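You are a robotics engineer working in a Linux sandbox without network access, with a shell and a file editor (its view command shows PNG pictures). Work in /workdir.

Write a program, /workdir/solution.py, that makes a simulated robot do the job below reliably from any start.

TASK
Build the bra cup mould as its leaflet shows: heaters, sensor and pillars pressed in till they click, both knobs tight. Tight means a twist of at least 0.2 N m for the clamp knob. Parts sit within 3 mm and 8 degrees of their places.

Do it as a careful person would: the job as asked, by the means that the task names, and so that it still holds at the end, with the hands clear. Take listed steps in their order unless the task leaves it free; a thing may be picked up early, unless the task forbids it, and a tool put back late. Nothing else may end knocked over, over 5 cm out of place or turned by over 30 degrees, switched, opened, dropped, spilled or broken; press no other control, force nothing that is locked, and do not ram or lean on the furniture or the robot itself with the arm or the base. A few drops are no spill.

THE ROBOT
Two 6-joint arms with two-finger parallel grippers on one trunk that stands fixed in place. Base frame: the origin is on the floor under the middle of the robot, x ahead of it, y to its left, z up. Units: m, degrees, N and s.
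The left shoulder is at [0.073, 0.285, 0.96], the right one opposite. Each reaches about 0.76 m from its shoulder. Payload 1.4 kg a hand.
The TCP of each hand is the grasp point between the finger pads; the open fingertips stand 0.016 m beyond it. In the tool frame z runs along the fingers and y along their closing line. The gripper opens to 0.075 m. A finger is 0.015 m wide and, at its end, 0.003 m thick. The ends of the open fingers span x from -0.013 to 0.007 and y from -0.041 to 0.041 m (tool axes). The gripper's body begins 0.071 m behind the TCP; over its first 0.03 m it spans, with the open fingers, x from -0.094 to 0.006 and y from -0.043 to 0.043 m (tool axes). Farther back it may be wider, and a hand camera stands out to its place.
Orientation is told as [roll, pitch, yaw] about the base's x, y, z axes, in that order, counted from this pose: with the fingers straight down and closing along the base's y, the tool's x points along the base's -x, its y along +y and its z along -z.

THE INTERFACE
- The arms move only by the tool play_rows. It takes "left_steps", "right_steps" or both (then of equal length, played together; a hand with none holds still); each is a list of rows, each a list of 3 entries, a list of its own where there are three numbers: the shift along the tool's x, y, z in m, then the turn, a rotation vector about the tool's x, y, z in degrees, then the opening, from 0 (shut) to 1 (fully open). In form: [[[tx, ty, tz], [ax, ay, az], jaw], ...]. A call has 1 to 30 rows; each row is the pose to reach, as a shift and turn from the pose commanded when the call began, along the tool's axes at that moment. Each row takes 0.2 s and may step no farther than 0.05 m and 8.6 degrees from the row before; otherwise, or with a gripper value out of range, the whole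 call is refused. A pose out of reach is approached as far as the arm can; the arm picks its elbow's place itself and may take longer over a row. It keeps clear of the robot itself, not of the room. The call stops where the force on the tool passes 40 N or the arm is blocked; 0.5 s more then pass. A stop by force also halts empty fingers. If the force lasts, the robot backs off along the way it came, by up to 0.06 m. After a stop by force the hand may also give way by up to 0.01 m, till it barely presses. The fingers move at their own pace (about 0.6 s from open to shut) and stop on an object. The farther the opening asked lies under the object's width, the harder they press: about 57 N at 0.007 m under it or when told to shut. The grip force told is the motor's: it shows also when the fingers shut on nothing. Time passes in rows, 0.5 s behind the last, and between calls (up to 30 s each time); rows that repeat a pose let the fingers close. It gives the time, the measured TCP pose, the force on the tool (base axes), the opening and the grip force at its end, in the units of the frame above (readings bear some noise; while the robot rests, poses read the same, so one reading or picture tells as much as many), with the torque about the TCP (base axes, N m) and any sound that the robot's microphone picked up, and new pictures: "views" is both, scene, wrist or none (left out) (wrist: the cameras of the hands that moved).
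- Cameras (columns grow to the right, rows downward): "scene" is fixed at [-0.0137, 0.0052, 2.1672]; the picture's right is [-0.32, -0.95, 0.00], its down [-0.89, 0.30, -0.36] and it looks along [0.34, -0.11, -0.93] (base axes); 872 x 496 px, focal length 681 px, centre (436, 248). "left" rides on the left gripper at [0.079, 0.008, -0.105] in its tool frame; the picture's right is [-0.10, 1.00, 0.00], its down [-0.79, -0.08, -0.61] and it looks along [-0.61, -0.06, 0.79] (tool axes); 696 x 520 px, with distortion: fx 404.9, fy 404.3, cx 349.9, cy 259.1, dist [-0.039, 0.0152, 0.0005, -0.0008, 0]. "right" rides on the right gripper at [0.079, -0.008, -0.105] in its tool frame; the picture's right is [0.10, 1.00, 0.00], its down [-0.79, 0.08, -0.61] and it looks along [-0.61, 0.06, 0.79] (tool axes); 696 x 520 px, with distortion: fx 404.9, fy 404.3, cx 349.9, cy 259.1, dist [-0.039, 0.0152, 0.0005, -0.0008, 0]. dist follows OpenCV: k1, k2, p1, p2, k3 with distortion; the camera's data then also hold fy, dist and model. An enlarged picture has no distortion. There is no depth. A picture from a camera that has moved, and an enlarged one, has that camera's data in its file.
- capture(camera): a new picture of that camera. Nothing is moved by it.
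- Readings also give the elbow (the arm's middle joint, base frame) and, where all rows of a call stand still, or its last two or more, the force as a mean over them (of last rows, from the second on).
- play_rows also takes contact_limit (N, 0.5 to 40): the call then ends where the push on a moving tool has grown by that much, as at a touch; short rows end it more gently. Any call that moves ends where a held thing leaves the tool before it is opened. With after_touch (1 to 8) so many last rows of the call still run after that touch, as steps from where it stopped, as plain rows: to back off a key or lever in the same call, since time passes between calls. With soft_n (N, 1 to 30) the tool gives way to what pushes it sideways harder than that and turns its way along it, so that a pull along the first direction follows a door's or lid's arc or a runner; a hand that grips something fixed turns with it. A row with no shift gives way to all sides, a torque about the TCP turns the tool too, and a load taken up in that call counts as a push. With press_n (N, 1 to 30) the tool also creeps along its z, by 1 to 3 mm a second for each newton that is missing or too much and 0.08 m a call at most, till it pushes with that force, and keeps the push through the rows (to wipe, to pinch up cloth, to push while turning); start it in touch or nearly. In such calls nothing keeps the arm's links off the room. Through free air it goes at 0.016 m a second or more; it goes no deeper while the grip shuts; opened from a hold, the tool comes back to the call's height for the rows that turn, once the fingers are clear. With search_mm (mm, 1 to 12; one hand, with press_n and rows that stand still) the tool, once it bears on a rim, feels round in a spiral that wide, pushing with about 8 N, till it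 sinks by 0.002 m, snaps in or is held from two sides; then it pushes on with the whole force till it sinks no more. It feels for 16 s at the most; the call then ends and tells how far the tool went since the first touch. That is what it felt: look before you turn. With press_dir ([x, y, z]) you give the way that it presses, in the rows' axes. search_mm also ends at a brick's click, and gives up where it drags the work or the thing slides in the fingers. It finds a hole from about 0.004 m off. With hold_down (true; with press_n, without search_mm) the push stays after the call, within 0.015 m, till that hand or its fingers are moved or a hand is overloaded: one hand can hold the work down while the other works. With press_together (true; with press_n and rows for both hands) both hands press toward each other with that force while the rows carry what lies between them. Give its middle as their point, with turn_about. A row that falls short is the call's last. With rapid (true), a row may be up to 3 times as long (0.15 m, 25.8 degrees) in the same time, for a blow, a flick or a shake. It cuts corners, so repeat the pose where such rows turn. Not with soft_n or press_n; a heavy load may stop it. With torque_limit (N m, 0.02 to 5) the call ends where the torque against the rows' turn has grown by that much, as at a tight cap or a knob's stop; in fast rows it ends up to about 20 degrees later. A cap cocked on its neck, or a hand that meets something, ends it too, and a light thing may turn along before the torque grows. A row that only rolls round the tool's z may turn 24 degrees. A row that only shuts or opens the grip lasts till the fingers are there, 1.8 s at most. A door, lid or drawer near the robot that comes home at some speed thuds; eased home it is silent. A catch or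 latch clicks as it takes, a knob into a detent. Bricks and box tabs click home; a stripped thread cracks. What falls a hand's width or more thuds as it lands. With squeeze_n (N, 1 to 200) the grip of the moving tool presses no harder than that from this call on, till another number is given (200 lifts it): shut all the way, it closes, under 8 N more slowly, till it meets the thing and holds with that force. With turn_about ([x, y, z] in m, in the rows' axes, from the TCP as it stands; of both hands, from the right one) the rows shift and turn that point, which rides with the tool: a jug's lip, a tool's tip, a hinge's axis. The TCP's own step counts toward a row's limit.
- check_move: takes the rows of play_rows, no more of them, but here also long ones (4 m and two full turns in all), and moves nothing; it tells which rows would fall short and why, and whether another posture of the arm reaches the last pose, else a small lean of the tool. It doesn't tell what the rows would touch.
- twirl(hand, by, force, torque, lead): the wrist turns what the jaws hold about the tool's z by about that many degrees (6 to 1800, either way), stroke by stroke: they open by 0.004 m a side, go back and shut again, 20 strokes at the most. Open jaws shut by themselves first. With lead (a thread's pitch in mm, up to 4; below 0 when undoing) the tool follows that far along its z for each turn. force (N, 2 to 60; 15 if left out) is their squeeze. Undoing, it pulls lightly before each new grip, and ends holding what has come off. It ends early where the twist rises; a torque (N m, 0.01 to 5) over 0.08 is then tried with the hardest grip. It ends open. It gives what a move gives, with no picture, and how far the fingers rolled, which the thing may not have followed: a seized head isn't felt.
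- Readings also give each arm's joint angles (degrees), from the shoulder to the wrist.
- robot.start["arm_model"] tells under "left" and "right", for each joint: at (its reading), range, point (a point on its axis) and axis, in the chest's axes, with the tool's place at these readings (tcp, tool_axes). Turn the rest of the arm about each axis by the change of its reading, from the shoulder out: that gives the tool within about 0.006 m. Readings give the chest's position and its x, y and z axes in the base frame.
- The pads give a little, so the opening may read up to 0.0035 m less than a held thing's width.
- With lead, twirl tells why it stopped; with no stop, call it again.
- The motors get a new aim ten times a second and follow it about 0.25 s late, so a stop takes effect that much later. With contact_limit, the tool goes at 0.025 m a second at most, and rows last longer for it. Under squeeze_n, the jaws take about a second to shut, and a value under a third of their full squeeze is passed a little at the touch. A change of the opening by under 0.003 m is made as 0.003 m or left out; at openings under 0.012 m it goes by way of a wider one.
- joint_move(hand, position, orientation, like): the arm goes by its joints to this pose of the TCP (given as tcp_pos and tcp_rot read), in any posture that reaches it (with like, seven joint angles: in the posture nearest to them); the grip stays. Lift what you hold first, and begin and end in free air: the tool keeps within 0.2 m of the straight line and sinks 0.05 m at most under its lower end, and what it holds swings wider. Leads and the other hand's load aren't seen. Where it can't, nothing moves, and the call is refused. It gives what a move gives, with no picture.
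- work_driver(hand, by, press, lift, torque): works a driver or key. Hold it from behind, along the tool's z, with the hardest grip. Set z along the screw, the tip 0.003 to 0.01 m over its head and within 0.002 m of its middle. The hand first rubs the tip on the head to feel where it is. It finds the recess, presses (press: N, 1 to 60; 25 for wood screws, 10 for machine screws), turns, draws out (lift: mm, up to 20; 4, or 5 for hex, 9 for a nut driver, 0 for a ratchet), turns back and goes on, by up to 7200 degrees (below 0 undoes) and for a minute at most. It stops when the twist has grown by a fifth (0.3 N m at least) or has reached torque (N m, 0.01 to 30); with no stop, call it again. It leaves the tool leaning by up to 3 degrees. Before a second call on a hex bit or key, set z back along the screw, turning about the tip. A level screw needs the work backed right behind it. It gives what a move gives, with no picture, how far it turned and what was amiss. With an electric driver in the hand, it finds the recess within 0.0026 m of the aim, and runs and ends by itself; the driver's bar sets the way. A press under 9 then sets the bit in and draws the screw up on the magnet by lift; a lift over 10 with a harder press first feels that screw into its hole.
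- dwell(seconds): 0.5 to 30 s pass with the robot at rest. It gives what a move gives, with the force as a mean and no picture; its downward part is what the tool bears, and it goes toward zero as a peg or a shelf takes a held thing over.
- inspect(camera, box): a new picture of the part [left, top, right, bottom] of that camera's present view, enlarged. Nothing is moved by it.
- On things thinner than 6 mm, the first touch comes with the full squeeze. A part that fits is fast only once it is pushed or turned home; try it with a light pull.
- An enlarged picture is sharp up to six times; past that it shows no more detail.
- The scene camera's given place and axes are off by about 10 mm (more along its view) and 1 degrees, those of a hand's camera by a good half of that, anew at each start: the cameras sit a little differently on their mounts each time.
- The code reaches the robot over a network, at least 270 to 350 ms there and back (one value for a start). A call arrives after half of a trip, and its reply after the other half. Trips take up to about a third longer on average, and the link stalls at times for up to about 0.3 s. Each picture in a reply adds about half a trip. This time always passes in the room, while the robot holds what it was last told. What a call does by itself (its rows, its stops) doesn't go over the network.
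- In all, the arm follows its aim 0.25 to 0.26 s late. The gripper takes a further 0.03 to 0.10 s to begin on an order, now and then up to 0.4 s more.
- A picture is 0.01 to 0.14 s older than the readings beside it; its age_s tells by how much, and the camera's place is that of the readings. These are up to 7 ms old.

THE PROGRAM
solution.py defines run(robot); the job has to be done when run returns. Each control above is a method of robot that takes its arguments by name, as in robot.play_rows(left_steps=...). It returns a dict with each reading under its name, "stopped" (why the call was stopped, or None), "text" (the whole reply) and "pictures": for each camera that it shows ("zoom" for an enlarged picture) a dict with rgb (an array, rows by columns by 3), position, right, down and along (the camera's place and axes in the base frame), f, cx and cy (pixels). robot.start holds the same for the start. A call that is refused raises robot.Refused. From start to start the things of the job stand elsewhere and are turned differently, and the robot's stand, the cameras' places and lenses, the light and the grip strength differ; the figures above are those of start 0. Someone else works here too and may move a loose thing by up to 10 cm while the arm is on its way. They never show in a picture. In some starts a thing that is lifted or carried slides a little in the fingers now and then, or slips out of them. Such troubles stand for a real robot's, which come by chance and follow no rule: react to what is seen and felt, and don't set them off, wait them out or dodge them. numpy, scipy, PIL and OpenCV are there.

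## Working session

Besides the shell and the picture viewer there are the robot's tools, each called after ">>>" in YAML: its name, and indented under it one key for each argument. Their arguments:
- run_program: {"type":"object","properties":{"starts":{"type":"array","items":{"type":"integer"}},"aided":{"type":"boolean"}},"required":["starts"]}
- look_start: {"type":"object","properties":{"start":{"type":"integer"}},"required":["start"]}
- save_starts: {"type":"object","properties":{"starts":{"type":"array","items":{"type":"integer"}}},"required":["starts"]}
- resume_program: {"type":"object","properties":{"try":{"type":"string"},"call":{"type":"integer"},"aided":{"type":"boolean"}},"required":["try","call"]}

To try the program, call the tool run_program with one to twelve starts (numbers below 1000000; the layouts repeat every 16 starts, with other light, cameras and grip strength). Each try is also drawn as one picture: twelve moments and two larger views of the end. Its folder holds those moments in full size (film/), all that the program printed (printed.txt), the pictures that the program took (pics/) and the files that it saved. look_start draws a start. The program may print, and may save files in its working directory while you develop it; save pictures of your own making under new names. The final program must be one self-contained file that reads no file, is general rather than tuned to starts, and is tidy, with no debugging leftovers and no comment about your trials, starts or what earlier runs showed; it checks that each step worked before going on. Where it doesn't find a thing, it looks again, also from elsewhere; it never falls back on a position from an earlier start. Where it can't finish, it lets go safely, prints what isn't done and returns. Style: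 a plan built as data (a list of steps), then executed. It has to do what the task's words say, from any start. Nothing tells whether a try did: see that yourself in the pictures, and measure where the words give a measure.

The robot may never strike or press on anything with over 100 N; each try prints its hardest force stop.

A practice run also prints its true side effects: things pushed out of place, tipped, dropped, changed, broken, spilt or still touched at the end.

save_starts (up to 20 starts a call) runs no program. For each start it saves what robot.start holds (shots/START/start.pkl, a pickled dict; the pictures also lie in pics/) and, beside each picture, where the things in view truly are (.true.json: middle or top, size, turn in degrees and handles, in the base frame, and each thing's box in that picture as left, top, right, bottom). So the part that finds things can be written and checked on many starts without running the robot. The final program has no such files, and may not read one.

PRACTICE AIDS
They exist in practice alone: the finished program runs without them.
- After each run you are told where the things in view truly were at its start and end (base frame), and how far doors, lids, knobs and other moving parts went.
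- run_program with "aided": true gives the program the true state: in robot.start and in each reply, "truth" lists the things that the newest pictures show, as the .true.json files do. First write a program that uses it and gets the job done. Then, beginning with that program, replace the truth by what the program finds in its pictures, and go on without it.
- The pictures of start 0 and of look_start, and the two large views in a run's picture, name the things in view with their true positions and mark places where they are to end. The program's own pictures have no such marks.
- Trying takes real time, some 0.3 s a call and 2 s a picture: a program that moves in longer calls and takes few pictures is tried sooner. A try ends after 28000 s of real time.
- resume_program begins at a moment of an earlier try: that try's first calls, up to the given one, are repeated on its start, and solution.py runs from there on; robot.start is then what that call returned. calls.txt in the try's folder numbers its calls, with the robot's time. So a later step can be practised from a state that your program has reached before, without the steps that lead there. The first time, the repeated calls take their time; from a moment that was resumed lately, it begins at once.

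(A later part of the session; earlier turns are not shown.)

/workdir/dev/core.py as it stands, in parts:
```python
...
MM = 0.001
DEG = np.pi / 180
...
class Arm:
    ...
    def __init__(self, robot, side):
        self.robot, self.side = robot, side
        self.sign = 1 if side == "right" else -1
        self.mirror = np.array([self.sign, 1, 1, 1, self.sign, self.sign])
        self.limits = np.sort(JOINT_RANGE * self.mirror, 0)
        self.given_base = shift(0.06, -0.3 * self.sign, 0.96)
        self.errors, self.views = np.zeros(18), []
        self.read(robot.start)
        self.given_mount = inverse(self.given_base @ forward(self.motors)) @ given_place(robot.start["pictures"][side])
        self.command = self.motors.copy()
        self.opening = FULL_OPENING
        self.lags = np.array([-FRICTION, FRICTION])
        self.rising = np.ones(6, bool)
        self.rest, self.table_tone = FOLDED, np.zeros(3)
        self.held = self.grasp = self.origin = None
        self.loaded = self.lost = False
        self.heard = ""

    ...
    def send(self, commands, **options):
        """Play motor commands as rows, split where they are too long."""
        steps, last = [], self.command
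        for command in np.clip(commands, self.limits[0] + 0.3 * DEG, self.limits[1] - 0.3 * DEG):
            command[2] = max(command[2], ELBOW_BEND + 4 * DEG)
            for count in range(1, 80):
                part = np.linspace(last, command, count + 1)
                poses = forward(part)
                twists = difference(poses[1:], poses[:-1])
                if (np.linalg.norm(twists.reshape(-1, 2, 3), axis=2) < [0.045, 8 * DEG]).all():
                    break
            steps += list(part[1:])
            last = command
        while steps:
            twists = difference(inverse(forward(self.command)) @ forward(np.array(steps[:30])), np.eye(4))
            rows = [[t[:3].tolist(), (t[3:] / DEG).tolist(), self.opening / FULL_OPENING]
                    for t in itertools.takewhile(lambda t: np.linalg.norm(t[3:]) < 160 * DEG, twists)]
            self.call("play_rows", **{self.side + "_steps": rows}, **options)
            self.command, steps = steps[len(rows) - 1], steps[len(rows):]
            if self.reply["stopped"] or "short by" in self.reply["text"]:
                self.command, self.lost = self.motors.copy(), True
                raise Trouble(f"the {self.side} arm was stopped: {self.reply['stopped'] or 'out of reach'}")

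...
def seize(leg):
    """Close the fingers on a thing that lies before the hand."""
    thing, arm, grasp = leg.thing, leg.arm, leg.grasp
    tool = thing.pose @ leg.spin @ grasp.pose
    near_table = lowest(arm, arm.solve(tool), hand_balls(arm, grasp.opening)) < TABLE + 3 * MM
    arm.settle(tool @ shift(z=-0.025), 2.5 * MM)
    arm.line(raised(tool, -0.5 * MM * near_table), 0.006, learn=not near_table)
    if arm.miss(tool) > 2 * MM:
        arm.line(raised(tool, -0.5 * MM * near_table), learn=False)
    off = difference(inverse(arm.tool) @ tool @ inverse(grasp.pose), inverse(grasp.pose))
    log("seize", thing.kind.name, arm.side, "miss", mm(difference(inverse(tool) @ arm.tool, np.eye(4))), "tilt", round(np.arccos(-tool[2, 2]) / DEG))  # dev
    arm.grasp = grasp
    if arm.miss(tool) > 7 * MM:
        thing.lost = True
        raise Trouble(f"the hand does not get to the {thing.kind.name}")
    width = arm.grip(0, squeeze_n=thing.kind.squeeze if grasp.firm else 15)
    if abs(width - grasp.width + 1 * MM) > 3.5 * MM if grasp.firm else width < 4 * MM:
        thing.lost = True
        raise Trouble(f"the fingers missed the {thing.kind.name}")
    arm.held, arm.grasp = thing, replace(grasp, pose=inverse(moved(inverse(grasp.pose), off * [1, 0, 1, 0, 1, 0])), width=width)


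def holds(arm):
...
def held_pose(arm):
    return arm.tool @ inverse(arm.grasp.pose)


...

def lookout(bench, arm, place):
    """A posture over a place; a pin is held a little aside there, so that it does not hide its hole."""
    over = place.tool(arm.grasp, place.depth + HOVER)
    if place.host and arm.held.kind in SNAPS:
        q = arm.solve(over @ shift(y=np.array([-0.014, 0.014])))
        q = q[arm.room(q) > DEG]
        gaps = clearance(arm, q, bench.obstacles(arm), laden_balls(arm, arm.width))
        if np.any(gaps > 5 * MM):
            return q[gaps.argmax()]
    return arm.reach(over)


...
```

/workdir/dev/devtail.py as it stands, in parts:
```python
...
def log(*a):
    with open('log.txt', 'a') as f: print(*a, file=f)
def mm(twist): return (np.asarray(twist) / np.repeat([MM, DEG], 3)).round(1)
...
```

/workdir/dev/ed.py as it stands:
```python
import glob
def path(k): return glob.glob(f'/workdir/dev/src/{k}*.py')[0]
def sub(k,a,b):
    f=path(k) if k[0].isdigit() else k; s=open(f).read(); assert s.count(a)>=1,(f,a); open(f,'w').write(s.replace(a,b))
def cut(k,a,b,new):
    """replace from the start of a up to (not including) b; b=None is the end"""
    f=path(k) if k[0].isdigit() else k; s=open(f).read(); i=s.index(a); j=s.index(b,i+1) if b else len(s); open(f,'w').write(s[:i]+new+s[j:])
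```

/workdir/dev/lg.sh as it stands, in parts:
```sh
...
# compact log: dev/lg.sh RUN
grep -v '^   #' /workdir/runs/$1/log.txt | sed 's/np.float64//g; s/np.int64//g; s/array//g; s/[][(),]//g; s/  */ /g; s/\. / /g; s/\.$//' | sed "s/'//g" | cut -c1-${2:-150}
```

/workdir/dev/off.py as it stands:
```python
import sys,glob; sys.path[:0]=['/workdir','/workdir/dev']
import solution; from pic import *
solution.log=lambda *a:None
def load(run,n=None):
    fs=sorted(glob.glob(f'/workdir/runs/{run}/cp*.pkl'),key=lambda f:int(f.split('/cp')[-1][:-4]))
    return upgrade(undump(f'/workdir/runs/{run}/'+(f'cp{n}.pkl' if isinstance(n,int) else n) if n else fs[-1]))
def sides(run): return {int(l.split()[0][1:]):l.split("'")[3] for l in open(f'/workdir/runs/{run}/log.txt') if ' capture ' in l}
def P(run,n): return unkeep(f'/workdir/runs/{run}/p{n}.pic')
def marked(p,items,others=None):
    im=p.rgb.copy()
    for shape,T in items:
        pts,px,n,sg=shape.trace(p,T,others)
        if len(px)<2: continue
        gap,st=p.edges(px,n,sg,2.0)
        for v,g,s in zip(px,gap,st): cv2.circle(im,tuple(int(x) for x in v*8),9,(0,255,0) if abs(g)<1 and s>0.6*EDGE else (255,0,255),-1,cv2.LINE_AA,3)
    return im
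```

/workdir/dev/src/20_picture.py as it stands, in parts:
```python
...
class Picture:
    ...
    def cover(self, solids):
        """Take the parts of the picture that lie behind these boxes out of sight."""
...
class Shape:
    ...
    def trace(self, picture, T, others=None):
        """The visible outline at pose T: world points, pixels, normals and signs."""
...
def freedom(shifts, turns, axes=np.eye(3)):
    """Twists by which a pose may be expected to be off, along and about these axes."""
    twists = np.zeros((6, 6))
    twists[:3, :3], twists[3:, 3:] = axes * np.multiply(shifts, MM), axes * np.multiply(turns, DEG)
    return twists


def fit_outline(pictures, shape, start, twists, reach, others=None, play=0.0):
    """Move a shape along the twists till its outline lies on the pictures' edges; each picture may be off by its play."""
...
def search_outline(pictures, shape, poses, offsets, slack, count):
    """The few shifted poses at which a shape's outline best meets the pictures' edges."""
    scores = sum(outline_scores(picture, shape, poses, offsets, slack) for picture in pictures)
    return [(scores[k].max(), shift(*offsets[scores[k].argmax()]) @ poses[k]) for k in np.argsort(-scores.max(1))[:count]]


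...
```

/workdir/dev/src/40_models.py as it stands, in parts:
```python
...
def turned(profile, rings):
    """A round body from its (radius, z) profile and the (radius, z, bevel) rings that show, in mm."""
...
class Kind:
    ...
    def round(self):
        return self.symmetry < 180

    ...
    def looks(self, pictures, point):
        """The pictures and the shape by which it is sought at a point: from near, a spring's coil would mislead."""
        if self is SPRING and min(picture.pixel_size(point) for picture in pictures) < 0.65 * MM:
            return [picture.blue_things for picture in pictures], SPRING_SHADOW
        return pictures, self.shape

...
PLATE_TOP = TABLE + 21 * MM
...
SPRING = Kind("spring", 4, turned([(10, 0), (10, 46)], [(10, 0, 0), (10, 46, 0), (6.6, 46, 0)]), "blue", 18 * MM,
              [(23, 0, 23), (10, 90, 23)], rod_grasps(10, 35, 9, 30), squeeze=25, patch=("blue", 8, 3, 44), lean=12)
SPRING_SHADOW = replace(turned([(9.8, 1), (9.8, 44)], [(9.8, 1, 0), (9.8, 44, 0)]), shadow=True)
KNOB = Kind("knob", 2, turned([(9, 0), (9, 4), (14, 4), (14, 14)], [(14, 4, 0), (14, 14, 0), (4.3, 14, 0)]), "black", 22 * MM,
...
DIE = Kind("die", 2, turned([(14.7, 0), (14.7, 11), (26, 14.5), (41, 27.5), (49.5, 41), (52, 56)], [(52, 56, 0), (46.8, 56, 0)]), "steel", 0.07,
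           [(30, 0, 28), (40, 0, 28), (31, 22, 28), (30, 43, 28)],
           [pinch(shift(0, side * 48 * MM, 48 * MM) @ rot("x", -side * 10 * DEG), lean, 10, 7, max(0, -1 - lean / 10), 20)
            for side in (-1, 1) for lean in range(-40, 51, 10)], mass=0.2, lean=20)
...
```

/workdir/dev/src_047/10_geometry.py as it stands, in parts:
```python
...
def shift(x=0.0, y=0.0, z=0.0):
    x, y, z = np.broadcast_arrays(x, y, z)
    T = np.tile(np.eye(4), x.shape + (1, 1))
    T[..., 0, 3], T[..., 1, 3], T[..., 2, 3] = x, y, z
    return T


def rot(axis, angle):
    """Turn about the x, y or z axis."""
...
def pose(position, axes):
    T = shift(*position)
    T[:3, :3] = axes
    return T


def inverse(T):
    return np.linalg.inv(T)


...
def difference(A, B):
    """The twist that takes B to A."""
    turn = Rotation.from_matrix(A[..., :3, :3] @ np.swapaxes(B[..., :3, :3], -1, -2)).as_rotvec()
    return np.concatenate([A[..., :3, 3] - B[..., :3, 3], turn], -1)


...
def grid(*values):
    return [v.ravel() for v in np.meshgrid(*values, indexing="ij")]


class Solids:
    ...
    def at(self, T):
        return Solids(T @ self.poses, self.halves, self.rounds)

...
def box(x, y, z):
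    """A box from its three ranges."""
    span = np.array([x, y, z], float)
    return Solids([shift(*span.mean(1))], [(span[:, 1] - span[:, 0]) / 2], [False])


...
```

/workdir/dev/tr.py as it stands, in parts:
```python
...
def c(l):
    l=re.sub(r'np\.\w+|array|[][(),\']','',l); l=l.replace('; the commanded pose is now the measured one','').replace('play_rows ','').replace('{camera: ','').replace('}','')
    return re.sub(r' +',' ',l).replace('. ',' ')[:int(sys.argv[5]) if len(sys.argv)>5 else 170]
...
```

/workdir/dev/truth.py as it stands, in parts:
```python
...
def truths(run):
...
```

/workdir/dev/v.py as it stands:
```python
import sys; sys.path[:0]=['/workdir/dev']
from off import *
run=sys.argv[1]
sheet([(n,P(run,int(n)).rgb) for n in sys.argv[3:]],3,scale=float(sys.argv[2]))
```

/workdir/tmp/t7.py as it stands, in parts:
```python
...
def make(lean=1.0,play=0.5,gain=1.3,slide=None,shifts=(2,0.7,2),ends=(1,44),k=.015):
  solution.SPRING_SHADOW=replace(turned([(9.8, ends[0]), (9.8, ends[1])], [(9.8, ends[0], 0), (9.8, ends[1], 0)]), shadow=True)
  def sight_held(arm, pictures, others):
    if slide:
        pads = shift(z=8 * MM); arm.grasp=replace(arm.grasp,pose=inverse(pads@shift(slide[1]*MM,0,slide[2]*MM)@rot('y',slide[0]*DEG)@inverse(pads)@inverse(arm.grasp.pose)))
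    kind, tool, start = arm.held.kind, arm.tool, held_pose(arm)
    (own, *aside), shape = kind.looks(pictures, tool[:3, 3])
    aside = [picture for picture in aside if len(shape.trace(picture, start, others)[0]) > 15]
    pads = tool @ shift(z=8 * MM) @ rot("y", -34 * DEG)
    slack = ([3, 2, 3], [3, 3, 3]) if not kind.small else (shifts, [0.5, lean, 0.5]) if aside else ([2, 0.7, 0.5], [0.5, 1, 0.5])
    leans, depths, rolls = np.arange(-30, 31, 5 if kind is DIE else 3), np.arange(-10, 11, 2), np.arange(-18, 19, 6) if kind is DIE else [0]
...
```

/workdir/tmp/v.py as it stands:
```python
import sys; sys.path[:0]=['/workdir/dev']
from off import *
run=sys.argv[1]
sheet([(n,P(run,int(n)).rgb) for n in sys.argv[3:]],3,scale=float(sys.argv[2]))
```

```bash
cd /workdir
python3 - <<'E'
import sys; sys.path[:0]=['dev']
from ed import *
cut('80','def sight_held(','def lookout(','''def sight_held(arm, pictures, others, doubt=0):
    """Correct the held thing's pose in the hand by a picture of the hand's camera and, if there is one, another from aside.

    The thing is taken to have slid in the fingers only where that fits far better, or where there is much doubt.
    """
    kind, tool = arm.held.kind, arm.tool
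    (own, *aside), shape = kind.looks(pictures, tool[:3, 3])
    aside = [picture for picture in aside if len(shape.trace(picture, held_pose(arm), others)[0]) > 15]
    start = tool @ inverse(arm.seized if aside else arm.grasp.pose)
    pads = tool @ shift(z=8 * MM) @ rot("y", -34 * DEG)
    slack = ([3, 2, 3], [3, 3, 3]) if not kind.small else ([2, 0.7, 2 if aside else 0.5], [0.5, 1, 0.5])
    leans, depths, rolls = np.arange(-30, 31, 5 if kind is DIE else 3), np.arange(-10, 11, 2), np.arange(-18, 19, 6) if kind is DIE else [0]
    end_on = kind.small and abs(start[:3, 2] @ pads[:3, 2]) > 0.85
    if (end_on or kind is SPRING) and not aside:
        # A coil, or a part seen from its end, shows neither its lean nor its depth.
        slack, leans, depths = ([2, 0.7, 0.05], [0.05] * 3), [0], [0]
    if end_on and kind is not SPRING:
        own.cover(box((-0.03, 0), (-0.03, 0.03), (-0.022, -0.02)).at(pose(start[:3, 3] + kind.length * start[:3, 2], pads[:3, :3])))
    plays = [0.5 * MM, 0.5 * MM + 0.015 * (start[2, 3] - PLATE_TOP)] if aside else [0.0]

    def fitted(T):
        twists = freedom(*slack, pads[:3, :3])
        twists[:3, 3:] = np.cross(twists[3:, 3:].T, T[:3, 3] - pads[:3, 3]).T
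        return fit_outline([own, *aside], shape, T, twists, (3 if kind.small else 6) * MM, others, plays)

    def sought(leans, rolls, count):
        x, y, z = np.multiply(grid(rolls, leans, rolls), DEG)
        poses = pads @ rot("x", x) @ rot("y", y) @ rot("z", z) @ inverse(pads) @ start
        offsets = np.stack(grid(np.arange(-8, 9, 2), [0], depths), 1) * MM @ pads[:3, :3].T
        return max((fitted(T) for _, T in search_outline([own, *aside], shape, poses, offsets, 2 * MM, count)), key=lambda fit: fit.merit)

    fit = fitted(start)
    if aside and (shifted := sought([0], [0], 1)).merit > 1.1 * fit.merit:
        fit = shifted
    if aside or fit.support < 0.65:
        slid, gain = sought(leans, rolls, 5), 1 + (0.05 if not kind.small else 0.25 if aside else 0.5) / (1 + doubt)
        if slid.merit > gain * fit.merit and slid.support > (0.4 if aside else 0.6):
            fit = slid
    log("held", kind.name, round(fit.support, 2), fit.count, mm(difference(inverse(tool) @ fit.pose, inverse(arm.seized))), "aside", len(aside), "endon", int(end_on))  # dev
    if fit.support > 0.4:
        arm.grasp = replace(arm.grasp, pose=inverse(fit.pose) @ tool)
    return bool(aside)


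''')
sub('80','''off * [1, 0, 1, 0, 1, 0])), width=width)
''','''off * [1, 0, 1, 0, 1, 0])), width=width)
    arm.seized = arm.grasp.pose
''')
sub('30','self.held = self.grasp = self.origin = None','self.held = self.grasp = self.seized = self.origin = None')
sub('40','turned([(9.8, 1), (9.8, 44)], [(9.8, 1, 0), (9.8, 44, 0)])','turned([(9.8, 2), (9.8, 43)], [(9.8, 2, 0), (9.8, 43, 0)])')
E
grep -n "def hide" -A22 dev/src/10_geometry.py; for s in 1 5 6 7 10; do echo == $s; grep -n '^stroke\|^knob\|STEP fit knob\|STEP fit frame' runs/047_start$s/log.txt | sed 's/np.float64//g' | cut -c1-110 | head -24; done
```

```text
110:    def hide(self, points, eye, depth=0.3 * MM):
111-        """Which points lie behind a solid that is shrunk by depth, seen from the eye."""
112-        axes, half = self.poses[:, :3, :3], (self.halves - depth)[:, None]
113-        start = (points - self.poses[:, None, :3, 3]) @ axes
114-        way = (eye - points) @ axes + 1e-12
115-        enter, leave = (-start - half * np.sign(way)) / way, (-start + half * np.sign(way)) / way
116-        a, b = np.sum(way[..., :2] ** 2, 2), np.sum((start * way)[..., :2], 2)
117-        root = np.sqrt(np.maximum(b * b - a * (np.sum(start[..., :2] ** 2, 2) - half[..., 0] ** 2), 0))
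118-        enter[self.rounds, :, :2] = ((-b - root) / a)[self.rounds, :, None]
119-        leave[self.rounds, :, :2] = ((-b + root) / a)[self.rounds, :, None]
120-        return np.any(np.maximum(enter.max(2), 0.002) < np.minimum(leave.min(2), 0.9), 0)
121-
122-
123-def box(x, y, z):
124-    """A box from its three ranges."""
125-    span = np.array([x, y, z], float)
126-    return Solids([shift(*span.mean(1))], [(span[:, 1] - span[:, 0]) / 2], [False])
127-
128-
129-def cylinder(radius, z, x=0.0, y=0.0):
130-    return Solids([shift(x, y, (z[0] + z[1]) / 2)], [[radius, radius, (z[1] - z[0]) / 2]], [True])
== 1
1122:STEP fit frame 1 of 1 742 cpu 399 wall 4072 MB 233 579
1162:STEP fit knob 1 of 2 767 cpu 402 wall 4181 MB 233 579
1209:knob 0.68 2 61.2
1213:stroke 0 left 0 12 13 True 0.0246 0.06  3.0
1216:stroke 1 left 0 12 13 True 0.0258 0.04  3.8
1219:stroke 2 left 0 12 13 True 0.0246 0.04  3.4
1222:stroke 3 left 0 12 13 True 0.0258 0.08  3.0
1225:stroke 4 left 0 12 13 True 0.0246 0.08  3.0
1228:stroke 5 left 0 12 13 True 0.0258 0.04  2.4
1231:stroke 6 left 0 12 13 True 0.0246 0.06  3.7
1236:knob 0.7 2 59.1
1239:stroke 7 left 0 12 13 True 0.0258 0.05  1.8
1242:stroke 8 left 0 12 13 True 0.0246 0.02  1.6
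1245:stroke 9 left 0 12 13 True 0.0258 0.05  1.5
1248:stroke 10 left 0 12 13 True 0.0246 0.08  1.7
1251:stroke 11 left 0 12 13 True 0.0258 0.03  2.3
1254:stroke 12 left 0 12 13 True 0.0246 0.06  1.4
1257:stroke 13 left 0 12 13 True 0.0258 0.02  1.7
1262:knob 0.67 2 57.1
1265:stroke 14 left 0 12 13 True 0.0246 0.06  1.4
1268:stroke 15 left 0 12 13 True 0.0258 0.01  2.1
1271:stroke 16 left 0 12 13 True 0.0246 0.08  1.7
1274:stroke 17 left 0 12 13 True 0.0258 0.08  1.7
1277:stroke 18 left 0 12 13 True 0.0246 0.06  1.5
== 5
1474:STEP fit frame 1 of 1 938 cpu 284 wall 4523 MB 278 409
1578:STEP fit knob 1 of 2 1007 cpu 297 wall 4848 MB 278 409
1637:knob 0.72 2 60.3
1641:stroke 0 right 0 19 20 True 0.0253 0.0  3.3
1644:stroke 1 right 0 19 20 True 0.0249 -0.01  1.7
1647:stroke 2 right 0 19 20 True 0.0246 0.04  3.7
1650:stroke 3 right 0 19 20 True 0.0249 0.04  2.9
1653:stroke 4 right 0 19 20 True 0.0249 0.05  2.8
1656:stroke 5 right 0 19 20 True 0.0249 0.05  2.3
1659:stroke 6 right 0 19 20 True 0.0251 0.09  2.7
1664:knob 0.64 2 57.0
1667:stroke 7 right 0 19 20 True 0.0249 0.08  3.9
== 6
1258:STEP fit frame 1 of 1 805 cpu 283 wall 3909 MB 240 411
1324:STEP fit knob 1 of 2 843 cpu 289 wall 4063 MB 240 411
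1372:knob 0.52 2 54.7
1376:stroke 0 right 0 19 20 True 0.0257 0.04  4.4
1379:stroke 1 right 0 19 20 True 0.0254 0.07  5.4
1382:stroke 2 right 0 19 20 True 0.0248 0.06  4.2
1385:stroke 3 right 0 19 20 True 0.0251 0.04  5.1
1388:stroke 4 right 0 19 20 True 0.0248 0.06  5.1
1391:stroke 5 right 0 19 20 True 0.0248 0.05  5.1
1394:stroke 6 right 0 19 20 True 0.0248 0.04  5.0
1399:knob 0.39 1 52.0
1402:stroke 7 right 0 19 20 True 0.0248 0.05  4.9
1405:stroke 8 right 0 19 20 True 0.0248 0.01  4.8
1408:stroke 9 right 0 19 20 True 0.0248 0.04  4.7
1411:stroke 10 right 0 19 20 True 0.0248 0.04  4.9
1414:stroke 11 right 0 19 20 True 0.0248 0.03  4.2
1417:stroke 12 right 0 19 20 True 0.0248 0.05  5.7
1420:stroke 13 right 0 19 20 True 0.0248 0.04  5.1
1425:knob 0.22 1 52.0
1428:stroke 14 right 0 19 20 True 0.0248 0.1  4.8
1431:stroke 15 right 0 19 20 True 0.0248 0.04  5.3
1434:stroke 16 right 0 19 20 True 0.0246 0.04  4.1
1437:stroke 17 right 0 19 20 True 0.0246 0.04  4.4
1440:stroke 18 right 0 19 20 True 0.0248 0.05  5.3
== 7
1365:STEP fit frame 1 of 1 879 cpu 424 wall 4716 MB 220 404
1413:STEP fit knob 1 of 2 907 cpu 429 wall 4890 MB 220 404
1460:knob 0.5 2 59.0
1464:stroke 0 right 0 17 20 False 0.0256 0.01  4.8
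1467:stroke 1 right 8 13 14 True 0.0257 0.01  4.9
1470:stroke 2 right 0 19 20 True 0.0259 0.04  6.4
1473:stroke 3 right 0 0 20 False 0.0259 -0.04  3.8
1476:stroke 4 right 8 13 14 True 0.0259 0.07  2.9
1479:stroke 5 right 0 0 20 False 0.0259 0.02  5.7
1482:stroke 6 right 8 13 14 True 0.0257 0.02  2.6
1487:knob 0.45 2 57.7
1490:stroke 7 right 0 0 20 False 0.0259 -0.05  4.3
1493:stroke 8 right 8 13 14 True 0.0256 0.06  3.4
1496:stroke 9 right 0 19 20 True 0.0259 0.05  6.6
1499:stroke 10 right 0 19 20 True 0.0259 0.05  6.4
1502:stroke 11 right 0 19 20 True 0.0259 0.07  6.5
== 10
1161:STEP fit frame 1 of 1 707 cpu 411 wall 3977 MB 237 491
1219:STEP fit knob 1 of 2 743 cpu 417 wall 4139 MB 237 491
1286:knob 0.51 2 60.7
1290:stroke 0 right 0 17 20 False 0.025 -0.05  8.5
1293:stroke 1 right 8 13 14 True 0.0256 0.09  4.1
1296:stroke 2 right 0 19 20 True 0.026 0.07  8.0
1299:stroke 3 right 0 19 20 True 0.026 0.08  5.2
1302:stroke 4 right 0 19 20 True 0.0256 0.04  3.9
1305:stroke 5 right 0 19 20 True 0.0254 0.02  7.9
1308:stroke 6 right 0 19 20 True 0.025 0.08  7.3
1313:knob 0.64 2 57.4
1316:stroke 7 right 0 19 20 True 0.0248 0.09  3.4
1319:stroke 8 right 0 0 20 False 0.0252 0.01  2.4
1322:stroke 9 right 8 13 14 True 0.0258 0.06  3.8
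1325:stroke 10 right 0 19 20 True 0.0248 0.06  1.8
1328:stroke 11 right 0 19 20 True 0.025 0.02  2.9
1331:stroke 12 right 0 19 20 True 0.0252 0.08  2.0
1334:stroke 13 right 0 19 20 True 0.0252 0.06  2.0
1339:knob 0.55 2 54.5
1342:stroke 14 right 0 19 20 True 0.0254 0.1  3.4
1345:stroke 15 right 0 19 20 True 0.0256 0.09  2.4
```

```bash
cd /workdir; c(){ sed -n "$2p" runs/047_start$1/log.txt | sed 's/np.float64//g; s/; the commanded pose is now the measured one//; s/play_rows //' | cut -c1-${3:-230}; }; c 7 1461,1479; echo; c 10 1287,1291; c 10 1317,1319; echo; c 6 1324,1372 150 | grep -v '^plan'
```

```text
   #936 t2633.9 r n7 p[0.4955, -0.0884, 0.8398] F[-2.3, -1.2, 0.6] w0.0443 g0.0 
   #937 t2637.3 r n13 p[0.5039, -0.0876, 0.8465] F[-3.9, -0.9, 0.0] w0.0443 g0.0 
   #938 t2643.6 r n21 p[0.5013, -0.0853, 0.8444] F[-1.6, -1.6, 2.7] w0.0256 g57.3 stopped in row 21 (right hand): the torque grew by the amount asked
stroke 0 right 0 17 20 False 0.0256 0.01  4.8
   #939 t2647.4 r n13 p[0.5009, -0.0868, 0.8434] F[-2.1, -1.3, 0.0] w0.0445 g0.0 
   #940 t2650.3 r n7 p[0.5002, -0.0852, 0.8424] F[-2.4, -1.4, 1.3] w0.0257 g57.9 
stroke 1 right 8 13 14 True 0.0257 0.01  4.9
   #941 t2654.8 r n17 p[0.5042, -0.087, 0.8454] F[1.9, 0.8, -0.8] w0.0437 g0.1 
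   #942 t2660.0 r n21 p[0.5003, -0.0847, 0.8437] F[-1.0, -2.3, 1.8] w0.0259 g58.2 
stroke 2 right 0 19 20 True 0.0259 0.04  6.4
   #943 t2665.7 r n23 p[0.5027, -0.0876, 0.8443] F[-1.9, -1.3, 0.1] w0.0439 g0.0 
   #944 t2667.6 r n21 p[0.5018, -0.0856, 0.8445] F[0.0, -0.1, -2.4] w0.0259 g58.1 stopped in row 3 (right hand): the torque grew by the amount asked
stroke 3 right 0 0 20 False 0.0259 -0.04  3.8
   #945 t2671.1 r n12 p[0.4998, -0.0853, 0.8393] F[1.2, 0.4, -1.0] w0.0439 g0.1 
   #946 t2673.8 r n8 p[0.4994, -0.085, 0.8385] F[-2.4, -2.3, 0.5] w0.0259 g57.5 
stroke 4 right 8 13 14 True 0.0259 0.07  2.9
   #947 t2678.0 r n16 p[0.5045, -0.0875, 0.8451] F[-2.6, -1.0, -0.1] w0.0437 g0.1 
   #948 t2679.4 r n22 p[0.503, -0.0875, 0.8456] F[0.1, 0.2, 1.7] w0.0259 g58.0 stopped in row 2 (right hand): the torque grew by the amount asked
stroke 5 right 0 0 20 False 0.0259 0.02  5.7

   #784 t2133.3 r n7 p[0.5071, -0.0966, 0.8391] F[-2.7, -1.2, 0.0] w0.0441 g0.0 
   #785 t2136.8 r n13 p[0.5088, -0.0958, 0.8431] F[-2.8, 0.4, -0.4] w0.0441 g0.0 
   #786 t2143.1 r n21 p[0.4952, -0.087, 0.8402] F[0.8, 0.3, 2.6] w0.025 g51.2 stopped in row 21 (right hand): the torque grew by the amount asked
stroke 0 right 0 17 20 False 0.025 -0.05  8.5
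   #787 t2146.8 r n13 p[0.5013, -0.0958, 0.8343] F[-2.3, -1.0, -0.1] w0.0439 g0.1 
   #803 t2224.6 r n23 p[0.5027, -0.0927, 0.837] F[-2.7, -0.2, -0.3] w0.0439 g0.0 
   #804 t2226.5 r n21 p[0.5048, -0.0905, 0.8371] F[-1.8, -0.3, -1.2] w0.0252 g51.2 stopped in row 4 (right hand): the torque grew by the amount asked
stroke 8 right 0 0 20 False 0.0252 0.01  2.4

STEP fit knob 1 of 2 843 cpu 289 wall 4063 MB 240 411
   #844 t2140.0 l n30 p[0.2116, 0.2347, 1.0865] F[0.3, 0.6, 1.7] w0.0748 g0.1 
   #845 t2144.7 r n19 p[0.2612, -0.1582, 0.8465] F[-0.6, -0.9, 0.3] w0.0745 g0.2 
   #846 capture {'camera': 'right'}
recheck knob 0.92 0.91 106 1.0 [ 0.2  1.1 -2.  -0.4 -0.  -0. ]
   #847 t2147.1 r n5 p[0.2661, -0.135, 0.8143] F[-0.9, 0.6, 0.1] w0.0435 g0.1 
   #848 capture {'camera': 'right'}
recheck knob 0.91 0.92 128 1.0 [-0.  -0.3 -1.6 -1.1 -0.3  2.1]
   #849 t2149.3 r n3 p[0.2609, -0.1273, 0.7853] F[0.6, -0.2, 2.0] w0.0435 g0.0 
   #850 t2151.1 r n5 p[0.2564, -0.1191, 0.7601] F[-1.4, -0.6, 0.4] w0.0435 g0.1 
   #851 t2152.1 r n1 p[0.2576, -0.1183, 0.7608] F[-0.1, -0.1, -1.7] w0.0435 g0.1 
seize knob right miss [ 1.7  1.   2.3 -0.4 -0.   0.3] tilt 20
   #852 t2153.7 r n1 p[0.2583, -0.1169, 0.7623] F[-1.5, -0.4, -0.1] w0.0251 g53.8 
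   #853 t2155.3 r n4 p[0.26, -0.1164, 0.7847] F[-0.5, 1.0, -0.9] w0.0251 g53.4 
   #854 t2162.4 r n30 p[0.4944, -0.0327, 0.9164] F[-2.2, -1.1, -1.1] w0.0251 g54.0 
   #855 t2164.0 r n4 p[0.5009, -0.0332, 0.8779] F[0.0, -0.2, -0.4] w0.0251 g54.0 
   #856 capture {'camera': 'right'}
host plate 0.49 307 [ 0.7 -0.3 -0.4  0.1 -0.1  0.7]
   #857 inspect {'camera': 'left', 'box': [259.1834047022737, 96.41374207448737, 494.11547764779436, 271.93770461999134]}
watch plate 0.6 691 [ 0.6  0.6  4.  -0.9 -0.9  0.3]
held knob 0.7 158 [ 2.9 -0.2  2.   0.2  0.6 -0.1] aside 1 endon 0
   #858 t2166.6 r n1 p[0.5, -0.0311, 0.8694] F[-0.1, 1.0, 0.3] w0.0251 g53.6 
   #859 t2167.6 r n1 p[0.501, -0.0313, 0.8634] F[2.5, 0.9, -0.1] w0.0251 g53.8 
   #860 t2170.1 r n8 p[0.4995, -0.0322, 0.8499] F[-1.3, -1.3, 6.7] w0.0251 g53.9 
peck 0 [-0.2 -1.8 -3.3] drift [0. 0. 0.]
   #861 t2171.5 r n3 p[0.4975, -0.0305, 0.8485] F[-2.2, -1.2, 11.6] w0.0251 g54.5 
peck 0 [-0.9 -0.1 -2.6] drift [0. 0. 0.]
   #862 t2174.3 r n10 p[0.5004, -0.0331, 0.8495] F[-2.8, -1.8, 5.1] w0.0251 g54.0 
peck 1 [-0.2 -0.4 -0.6] drift [-0.3 -0.   0. ]
   #863 t2177.0 r n9 p[0.5016, -0.0329, 0.8431] F[-0.7, -2.1, 3.1] w0.0251 g54.4 
peck 2 [ 2.4 -2.3 -7.3] drift [-0.4 -0.1  0. ]
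   #864 t2178.4 r n3 p[0.5003, -0.0315, 0.8423] F[-0.5, -1.2, 10.0] w0.0251 g53.5 
peck 2 [ 2.  -1.3 -6.8] drift [-0.4 -0.1  0. ]
   #865 t2179.6 r n2 p[0.5015, -0.0326, 0.8433] F[0.7, 1.0, 4.6] w0.0248 g54.1 
lowered -3.2
put knob height -3.2 heard 
   #866 t2180.6 r n1 p[0.5022, -0.0331, 0.8441] F[-1.3, -0.1, 0.4] w0.0248 g54.4 
   #867 t2183.3 r n8 p[0.4828, -0.0382, 0.8946] F[3.1, 1.9, 0.2] w0.044 g0.0 
   #868 capture {'camera': 'right'}
host plate 0.85 291 [-0.2 -2.3  2.6  0.1 -0.4  0.1]
sits knob 0.97 122 [ 2.4  0.  -7.2] 1.2
   #869 t2186.4 r n4 p[0.483, -0.0447, 0.9007] F[2.6, 1.6, 1.1] w0.044 g0.0 
   #870 capture {'camera': 'right'}
host plate 0.51 436 [-2.   0.9 -0.4  0.4 -0.1 -1.3]
   #871 inspect {'camera': 'left', 'box': [256.4322528585442, 92.15831602336362, 489.4717638208874, 266.2682954779879]}
watch plate 0.49 864 [ 2.3  1.2  1.  -0.3 -0.5  1.3]
knob 0.52 2 54.7
```

```bash
cd /workdir; cat dev/truth.py; ls runs/047_start6 | grep -v '\.pic\|^cp\|^aim\|^end'; ls runs/047_start6/film; ls runs | tail -12
```

```text
import pickle,glob,os
def truths(run):
    out={}
    f=f'/workdir/runs/{run}/truth.pkl'
    if not os.path.exists(f): return out
    with open(f,'rb') as h:
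        for _ in range(100000):
            try: n,t=pickle.load(h)
            except Exception: break
            out[n]=t
    return out
calls.txt
film
film.png
log.txt
pics
printed.txt
solution.py
truth.pkl
00_0s.png
01_60s.png
02_120s.png
03_212s.png
04_372s.png
05_595s.png
06_826s.png
07_1078s.png
08_1338s.png
09_1648s.png
10_2038s.png
11_2478s.png
046_start2
046_start4
046_start5
046_start6
047_start1
047_start10
047_start13
047_start3
047_start5
047_start6
047_start7
047_start8
```

```bash
cd /workdir; python3 dev/v.py 047_start6 0.75 828 856 857 868 870 871 2>&1 | tail -1; ls runs/047_start6/p8*.pic | tr '\n' ' '; python3 - <<'E'
import sys; sys.path[:0]=['dev']
from truth import *
T=truths('047_start6')
for n in (842,856,868,870):
    k=max(x for x in T if x<=n); print(k,[(t['name'],t.get('centre') or t.get('top')) for t in T[k] if any(w in t['name'] for w in ('frame','knob','nut','clamp','base'))])
E
```

```text
FileNotFoundError: [Errno 2] No such file or directory: '/workdir/runs/047_start6/p828.pic'
runs/047_start6/p8.pic runs/047_start6/p80.pic runs/047_start6/p800.pic runs/047_start6/p803.pic runs/047_start6/p805.pic runs/047_start6/p810.pic runs/047_start6/p812.pic runs/047_start6/p819.pic runs/047_start6/p82.pic runs/047_start6/p820.pic runs/047_start6/p830.pic runs/047_start6/p832.pic runs/047_start6/p834.pic runs/047_start6/p836.pic runs/047_start6/p839.pic runs/047_start6/p84.pic runs/047_start6/p841.pic runs/047_start6/p843.pic runs/047_start6/p846.pic runs/047_start6/p848.pic runs/047_start6/p856.pic runs/047_start6/p857.pic runs/047_start6/p86.pic runs/047_start6/p868.pic runs/047_start6/p870.pic runs/047_start6/p871.pic runs/047_start6/p887.pic runs/047_start6/p888.pic 841 [('clamp frame', [0.439, -0.034, 0.828])]
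856 [('clamp frame', [0.439, -0.034, 0.828]), ('clamp knob', [0.27, 0.066, 0.747])]
868 [('clamp frame', [0.439, -0.034, 0.828]), ('clamp knob', [0.27, 0.066, 0.747])]
870 [('clamp frame', [0.439, -0.034, 0.828]), ('clamp knob', [0.27, 0.066, 0.747])]
```

```bash
cd /workdir; python3 dev/v.py 047_start6 0.75 843 856 857 868 870 871 2>&1 | tail -1
```

```text
(no output)
```

View /workdir/tmp/m.png

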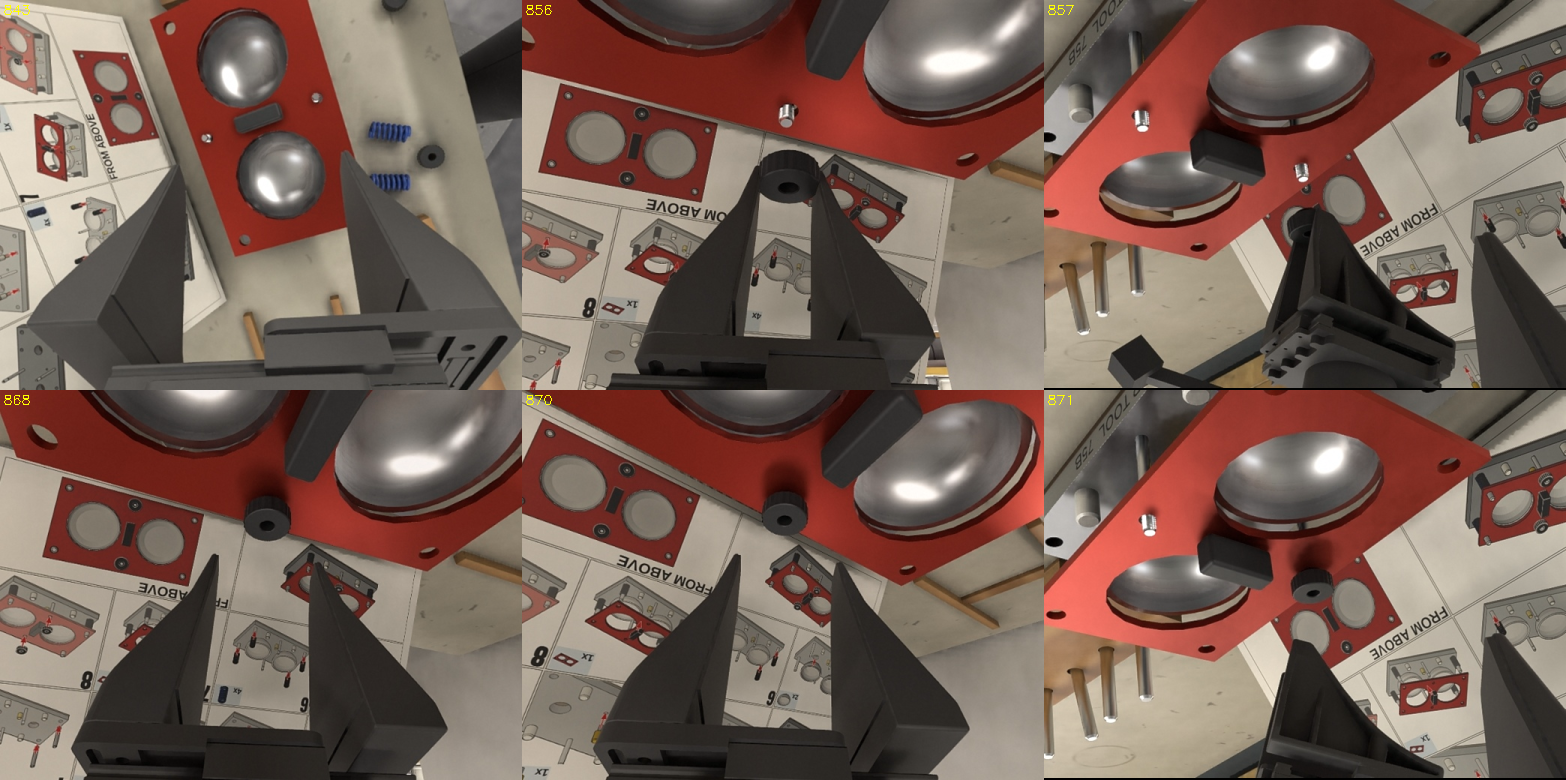

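```bash
cd /workdir; c(){ sed -n "$2p" runs/047_start$1/log.txt | sed 's/np.float64//g; s/; the commanded pose is now the measured one//; s/play_rows //' | cut -c1-${3:-230}; }; c 6 1441,1490 170| grep -v '^plan'; ls runs/047_start6/p9??.pic | tr '\n' ' '; python3 dev/v.py 047_start6 0.75 887 888 903 904 921 923 2>&1 | tail -1; grep -l "stroke" runs/0[34]*/log.txt runs/0[34]*/printed.txt | head
```

```text
   #915 t2413.2 r n23 p[0.4996, -0.0381, 0.8438] F[-2.7, -0.9, 0.3] w0.044 g0.1 
   #916 t2418.6 r n22 p[0.5003, -0.0316, 0.8428] F[0.1, -1.1, 1.8] w0.0246 g53.5 
stroke 19 right 0 19 20 True 0.0246 0.0  4.7
   #917 t2424.2 r n23 p[0.4983, -0.0392, 0.8441] F[-3.2, -1.0, -0.4] w0.0446 g0.1 
   #918 t2430.0 r n22 p[0.4997, -0.0309, 0.8471] F[0.4, 1.5, 1.2] w0.0 g36.2 stopped in row 22 (right hand): the held thing left the tool
stroke 20 right 0 19 20 False 0.0 -0.03  5.8
TROUBLE 918 fit knob 1 of 2 : the fingers have lost the knob @ fit_part>tighten
   #919 t2431.0 r n1 p[0.4997, -0.0311, 0.8469] F[-1.9, -0.7, -0.1] w0.0 g36.2 
   #920 t2432.4 r n1 p[0.4998, -0.0309, 0.8472] F[-0.3, 0.3, 0.6] w0.0443 g0.1 
   #921 t2434.6 r n7 p[0.4832, -0.0182, 0.898] F[0.3, 0.0, -1.4] w0.0443 g0.0 
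   #922 capture {'camera': 'right'}
host plate 0.33 285 [-0.7  5.  -0.3  0.1  0.1  1.1]
sits knob 0.23 130 [1.8 1.6 3.5] 0.5
   #923 t2436.2 joint_move r n0 p[0.4835, -0.0187, 0.8976] F[1.9, 1.5, 1.1] w0.0443 g0.2 
   #924 t2439.0 r n10 p[0.5045, -0.0632, 0.9066] F[5.4, 1.8, 0.3] w0.0751 g0.0 
   #925 capture {'camera': 'right'}
host plate 0.39 251 [ 3.6  1.9 -1.4  0.1  0.   1.5]
sits knob 0.58 93 [ 1.6  0.8 -1.3] 0.5
   #926 t2445.0 r n18 p[0.4791, -0.044, 0.8935] F[2.7, 1.8, -0.2] w0.044 g0.0 
   #927 capture {'camera': 'right'}
host plate 0.36 454 [ 4.1  0.3 -6.  -0.2  0.2  0.6]
   #928 inspect {'camera': 'left', 'box': [256.4736033664976, 88.16791861081705, 488.07252962592486, 261.20159914946953]}
watch plate 0.39 908 [ 4.4 -2.  -8.1 -0.2  0.9  1.1]
knob 0.5 1 49.0
   #929 t2448.8 r n8 p[0.4956, -0.0349, 0.8419] F[-1.7, 0.1, -0.2] w0.044 g0.2 
   #930 t2452.2 r n13 p[0.5001, -0.0388, 0.8423] F[-2.4, -0.2, 0.2] w0.044 g0.1 
   #931 t2458.0 r n22 p[0.4978, -0.0299, 0.8409] F[-1.9, -1.6, 1.7] w0.0246 g53.8 
stroke 0 right 0 19 20 True 0.0246 0.12  5.8
   #932 t2463.6 r n23 p[0.4997, -0.0395, 0.8422] F[-2.7, -0.8, 0.0] w0.0446 g0.0 
   #933 t2467.3 r n21 p[0.4976, -0.0351, 0.8473] F[-0.6, 0.4, 0.5] w0.0 g39.4 stopped in row 12 (right hand): the held thing left the tool
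stroke 1 right 0 9 20 False 0.0 0.0  7.5
TROUBLE 933 fit knob 1 of 2 : the fingers have lost the knob @ fit_part>tighten
   #934 t2468.3 r n1 p[0.4981, -0.0352, 0.8476] F[1.8, 1.3, 1.4] w0.0 g39.7 
   #935 t2469.9 r n1 p[0.4977, -0.0356, 0.8473] F[0.1, 0.2, 0.3] w0.0443 g0.1 
   #936 t2472.1 r n7 p[0.483, -0.0486, 0.8963] F[-1.3, -0.5, -0.8] w0.0443 g0.1 
   #937 capture {'camera': 'right'}
host plate 0.36 286 [ 3.  -1.4 -2.6 -0.3  0.2 -0.8]
sits knob 0.73 71 [ 1.9  0.5 -4.3] 2.2
TROUBLE 937 fit knob 1 of 2 : no hand has room to turn the knob @ fit_part>tighten>plan_strokes
   #938 t2474.4 r n1 p[0.4821, -0.0488, 0.8959] F[0.2, -0.2, 1.2] w0.0443 g0.0 
   #939 capture {'camera': 'right'}
host plate 0.35 284 [ 2.2 -2.1 -2.4 -0.3  0.2 -0.8]
sits knob 0.72 69 [ 1.6  0.3 -4.8] 1.9
TROUBLE 939 fit knob 1 of 2 : no hand has room to turn the knob @ fit_part>tighten>plan_strokes
   #940 t2477.0 r n1 p[0.4822, -0.0487, 0.8961] F[1.4, 0.7, 1.0] w0.0443 g0.1 
   #941 capture {'camera': 'right'}
host plate 0.35 283 [ 2.5 -1.9 -2.6 -0.2  0.2 -0.7]
sits knob 0.73 69 [ 1.6  0.3 -4.7] 1.9
TROUBLE 941 fit knob 1 of 2 : no hand has room to turn the knob @ fit_part>tighten>plan_strokes
runs/047_start6/p903.pic runs/047_start6/p904.pic runs/047_start6/p922.pic runs/047_start6/p925.pic runs/047_start6/p927.pic runs/047_start6/p928.pic runs/047_start6/p937.pic runs/047_start6/p939.pic runs/047_start6/p941.pic FileNotFoundError: [Errno 2] No such file or directory: '/workdir/runs/047_start6/p921.pic'
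runs/043_start6/log.txt
runs/046_start13/log.txt
runs/046_start5/log.txt
runs/046_start6/log.txt
runs/047_start1/log.txt
runs/047_start10/log.txt
runs/047_start5/log.txt
runs/047_start6/log.txt
runs/047_start7/log.txt
```

```bash
cd /workdir; python3 dev/v.py 047_start6 0.75 887 888 904 925 928 941 2>&1 | tail -1; for r in 043_start6 046_start13 046_start5 046_start6; do echo == $r; grep '^stroke\|^knob\|^STEP fit [kf]\|TROUBLE.*knob' runs/$r/log.txt | sed 's/np.float64//g' | cut -c1-100 | awk '{a[NR]=$0} END{for(i=1;i<=NR;i++) if(a[i]!~/^stroke/|| a[i]~/False/ || a[i+1]!~/^stroke/) print a[i]}' | head -24; done
```

```text
== 043_start6
knob 0.69 59.3 [([0.502, -0.035, 0.829], -54.0)]
stroke 1 [-0.4 -0.4  0.9] 0.0259 0.0259 [-1.1  0.7 -0.2  0.6 -0.3 -0.1] -0.02 [0.02, 0.01, 0.05] [-2
knob 0.57 58.7 [([0.502, -0.035, 0.828], 68.0)]
stroke 3 [-0.2 -0.8  0.5] 0.0251 0.0251 [ 0.3  3.2 -0.5  0.7 -0.   0.4] -0.05 [0.04, 0.12, 0.06] [-3
knob 0.73 58.5 [([0.502, -0.035, 0.827], -171.0)]
stroke 5 [ 0.2 -1.5  0.9] 0.0254 0.0254 [ 0.5  2.8  0.1  0.5 -0.4  0.7] 0.0 [0.06, 0.03, 0.06] [-3.6
knob 0.73 58.0 [([0.502, -0.035, 0.826], -50.0)]
stroke 7 [-0.1 -0.7  1.5] 0.0257 0.0257 [ 0.5  4.1  0.6  0.8 -0.4  0.2] -0.02 [0.02, -0.23, 0.05] [-
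knob 0.64 57.3 [([0.502, -0.035, 0.826], 70.0)]
stroke 9 [ 0.6 -0.7  1.9] 0.0248 0.0248 [ 0.5  2.6  0.7  0.8 -0.4 -0.1] -0.03 [-0.03, -0.16, 0.05] [
knob 0.64 56.7 [([0.502, -0.035, 0.825], -170.0)]
stroke 11 [ 0.7 -0.3  0.6] 0.0254 0.0254 [-0.3  1.8 -0.5  0.4  0.1 -0.3] -0.01 [-0.15, -0.2, 0.05] [
knob 0.58 55.8 [([0.502, -0.035, 0.824], -51.0)]
stroke 13 [0.1 0.2 1.9] 0.0257 0.0257 [-0.4  1.   0.8  0.3 -0.3 -0.1] 0.02 [0.07, 0.01, 0.06] [-4.1,
knob 0.66 55.0 [([0.502, -0.035, 0.823], 70.0)]
stroke 15 [ 0.5 -0.3  1.4] 0.0251 0.0248 [-0.6  0.9 -0.2  0.5 -0.5  0.1] -0.02 [0.09, -0.12, 0.03] [
knob 0.69 54.3 [([0.502, -0.035, 0.822], -169.0)]
stroke 17 [ 1.3 -0.6  2.3] 0.0257 0.0254 [-0.1  1.6  1.1  0.7 -0.2  0.7] 0.0 [-0.04, -0.21, 0.27] [-
knob 0.64 53.5 [([0.502, -0.035, 0.821], -48.0)]
stroke 19 [ 0.6 -0.   0.4] 0.0251 0.0251 [-0.3 -2.9 -0.1  0.7  0.3  2.5] -0.21 [0.16, -0.07, 0.78] [
knob 0.69 53.0 [([0.502, -0.035, 0.821], -54.0)]
stroke 21 [-0.1 -0.6  0.8] 0.0251 0.0251 [-0.2 -1.2 -0.   0.7  0.5  2.1] -0.11 [0.1, -0.41, 0.87] [-
knob 0.68 52.5 [([0.502, -0.035, 0.821], -54.0)]
stroke 23 [ 0.8 -0.5  1.1] 0.0251 0.0251 [-0.5  0.3  0.8  0.7  0.8  2.8] -0.11 [-0.07, -0.36, 0.97] 
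== 046_start13
STEP fit frame 1 of 1 725 cpu 118 wall 3080
STEP fit knob 1 of 2 792 cpu 128 wall 3347
knob 0.9 60.2
stroke 7 right 24 30 0.0256 0.01 
knob 0.82 56.1
stroke 15 right 24 30 0.0253 0.14 
knob 0.79 52.4
TROUBLE 923 fit knob 1 of 2 : the right arm was stopped: stopped in row 16 (right hand): the held th
TROUBLE 933 fit knob 1 of 2 : the frame can not be brought to its place as it is held @ recover>free
knob 0.77 52.3
stroke 0 right 24 30 0.0254 0.12 
TROUBLE 969 fit knob 1 of 2 : the right arm was stopped: stopped in row 16 (right hand): the held th
knob 0.72 53.5
TROUBLE 983 fit knob 1 of 2 : the right arm was stopped: stopped in row 5 (right hand): the held thi
knob 0.91 52.4
stroke 2 right 24 30 0.0254 0.13 
TROUBLE 1007 fit knob 1 of 2 : the right arm was stopped: stopped in row 17 (right hand): the held t
== 046_start5
STEP fit frame 1 of 1 1055 cpu 168 wall 4139
STEP fit knob 1 of 2 1204 cpu 209 wall 4729
knob 0.75 59.6
stroke 7 right 24 30 0.0251 0.0 
knob 0.59 55.4
stroke 13 right 24 30 0.0251 0.11 
== 046_start6
STEP fit frame 1 of 1 638 cpu 140 wall 2803
STEP fit knob 1 of 2 732 cpu 166 wall 3189
knob 0.81 60.8
stroke 7 right 24 30 0.0257 0.09 
knob 0.74 57.5
stroke 15 right 24 30 0.0251 0.41 
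knob 0.7 53.7
TROUBLE 892 fit knob 1 of 2 : the right arm was stopped: stopped in row 10 (right hand): the held th
knob 0.71 53.3
TROUBLE 905 fit knob 1 of 2 : the right arm was stopped: stopped in row 4 (right hand): the held thi
knob 0.74 52.9
TROUBLE 918 fit knob 1 of 2 : the right arm was stopped: stopped in row 5 (right hand): the held thi
knob 0.8 52.7
TROUBLE 930 fit knob 1 of 2 : the right arm was stopped: stopped in row 14 (right hand): the held th
knob 0.8 52.2
stroke 0 right 24 30 0.0251 0.59 
TROUBLE 948 fit knob 1 of 2 : the right arm was stopped: stopped in row 16 (right hand): the held th
```

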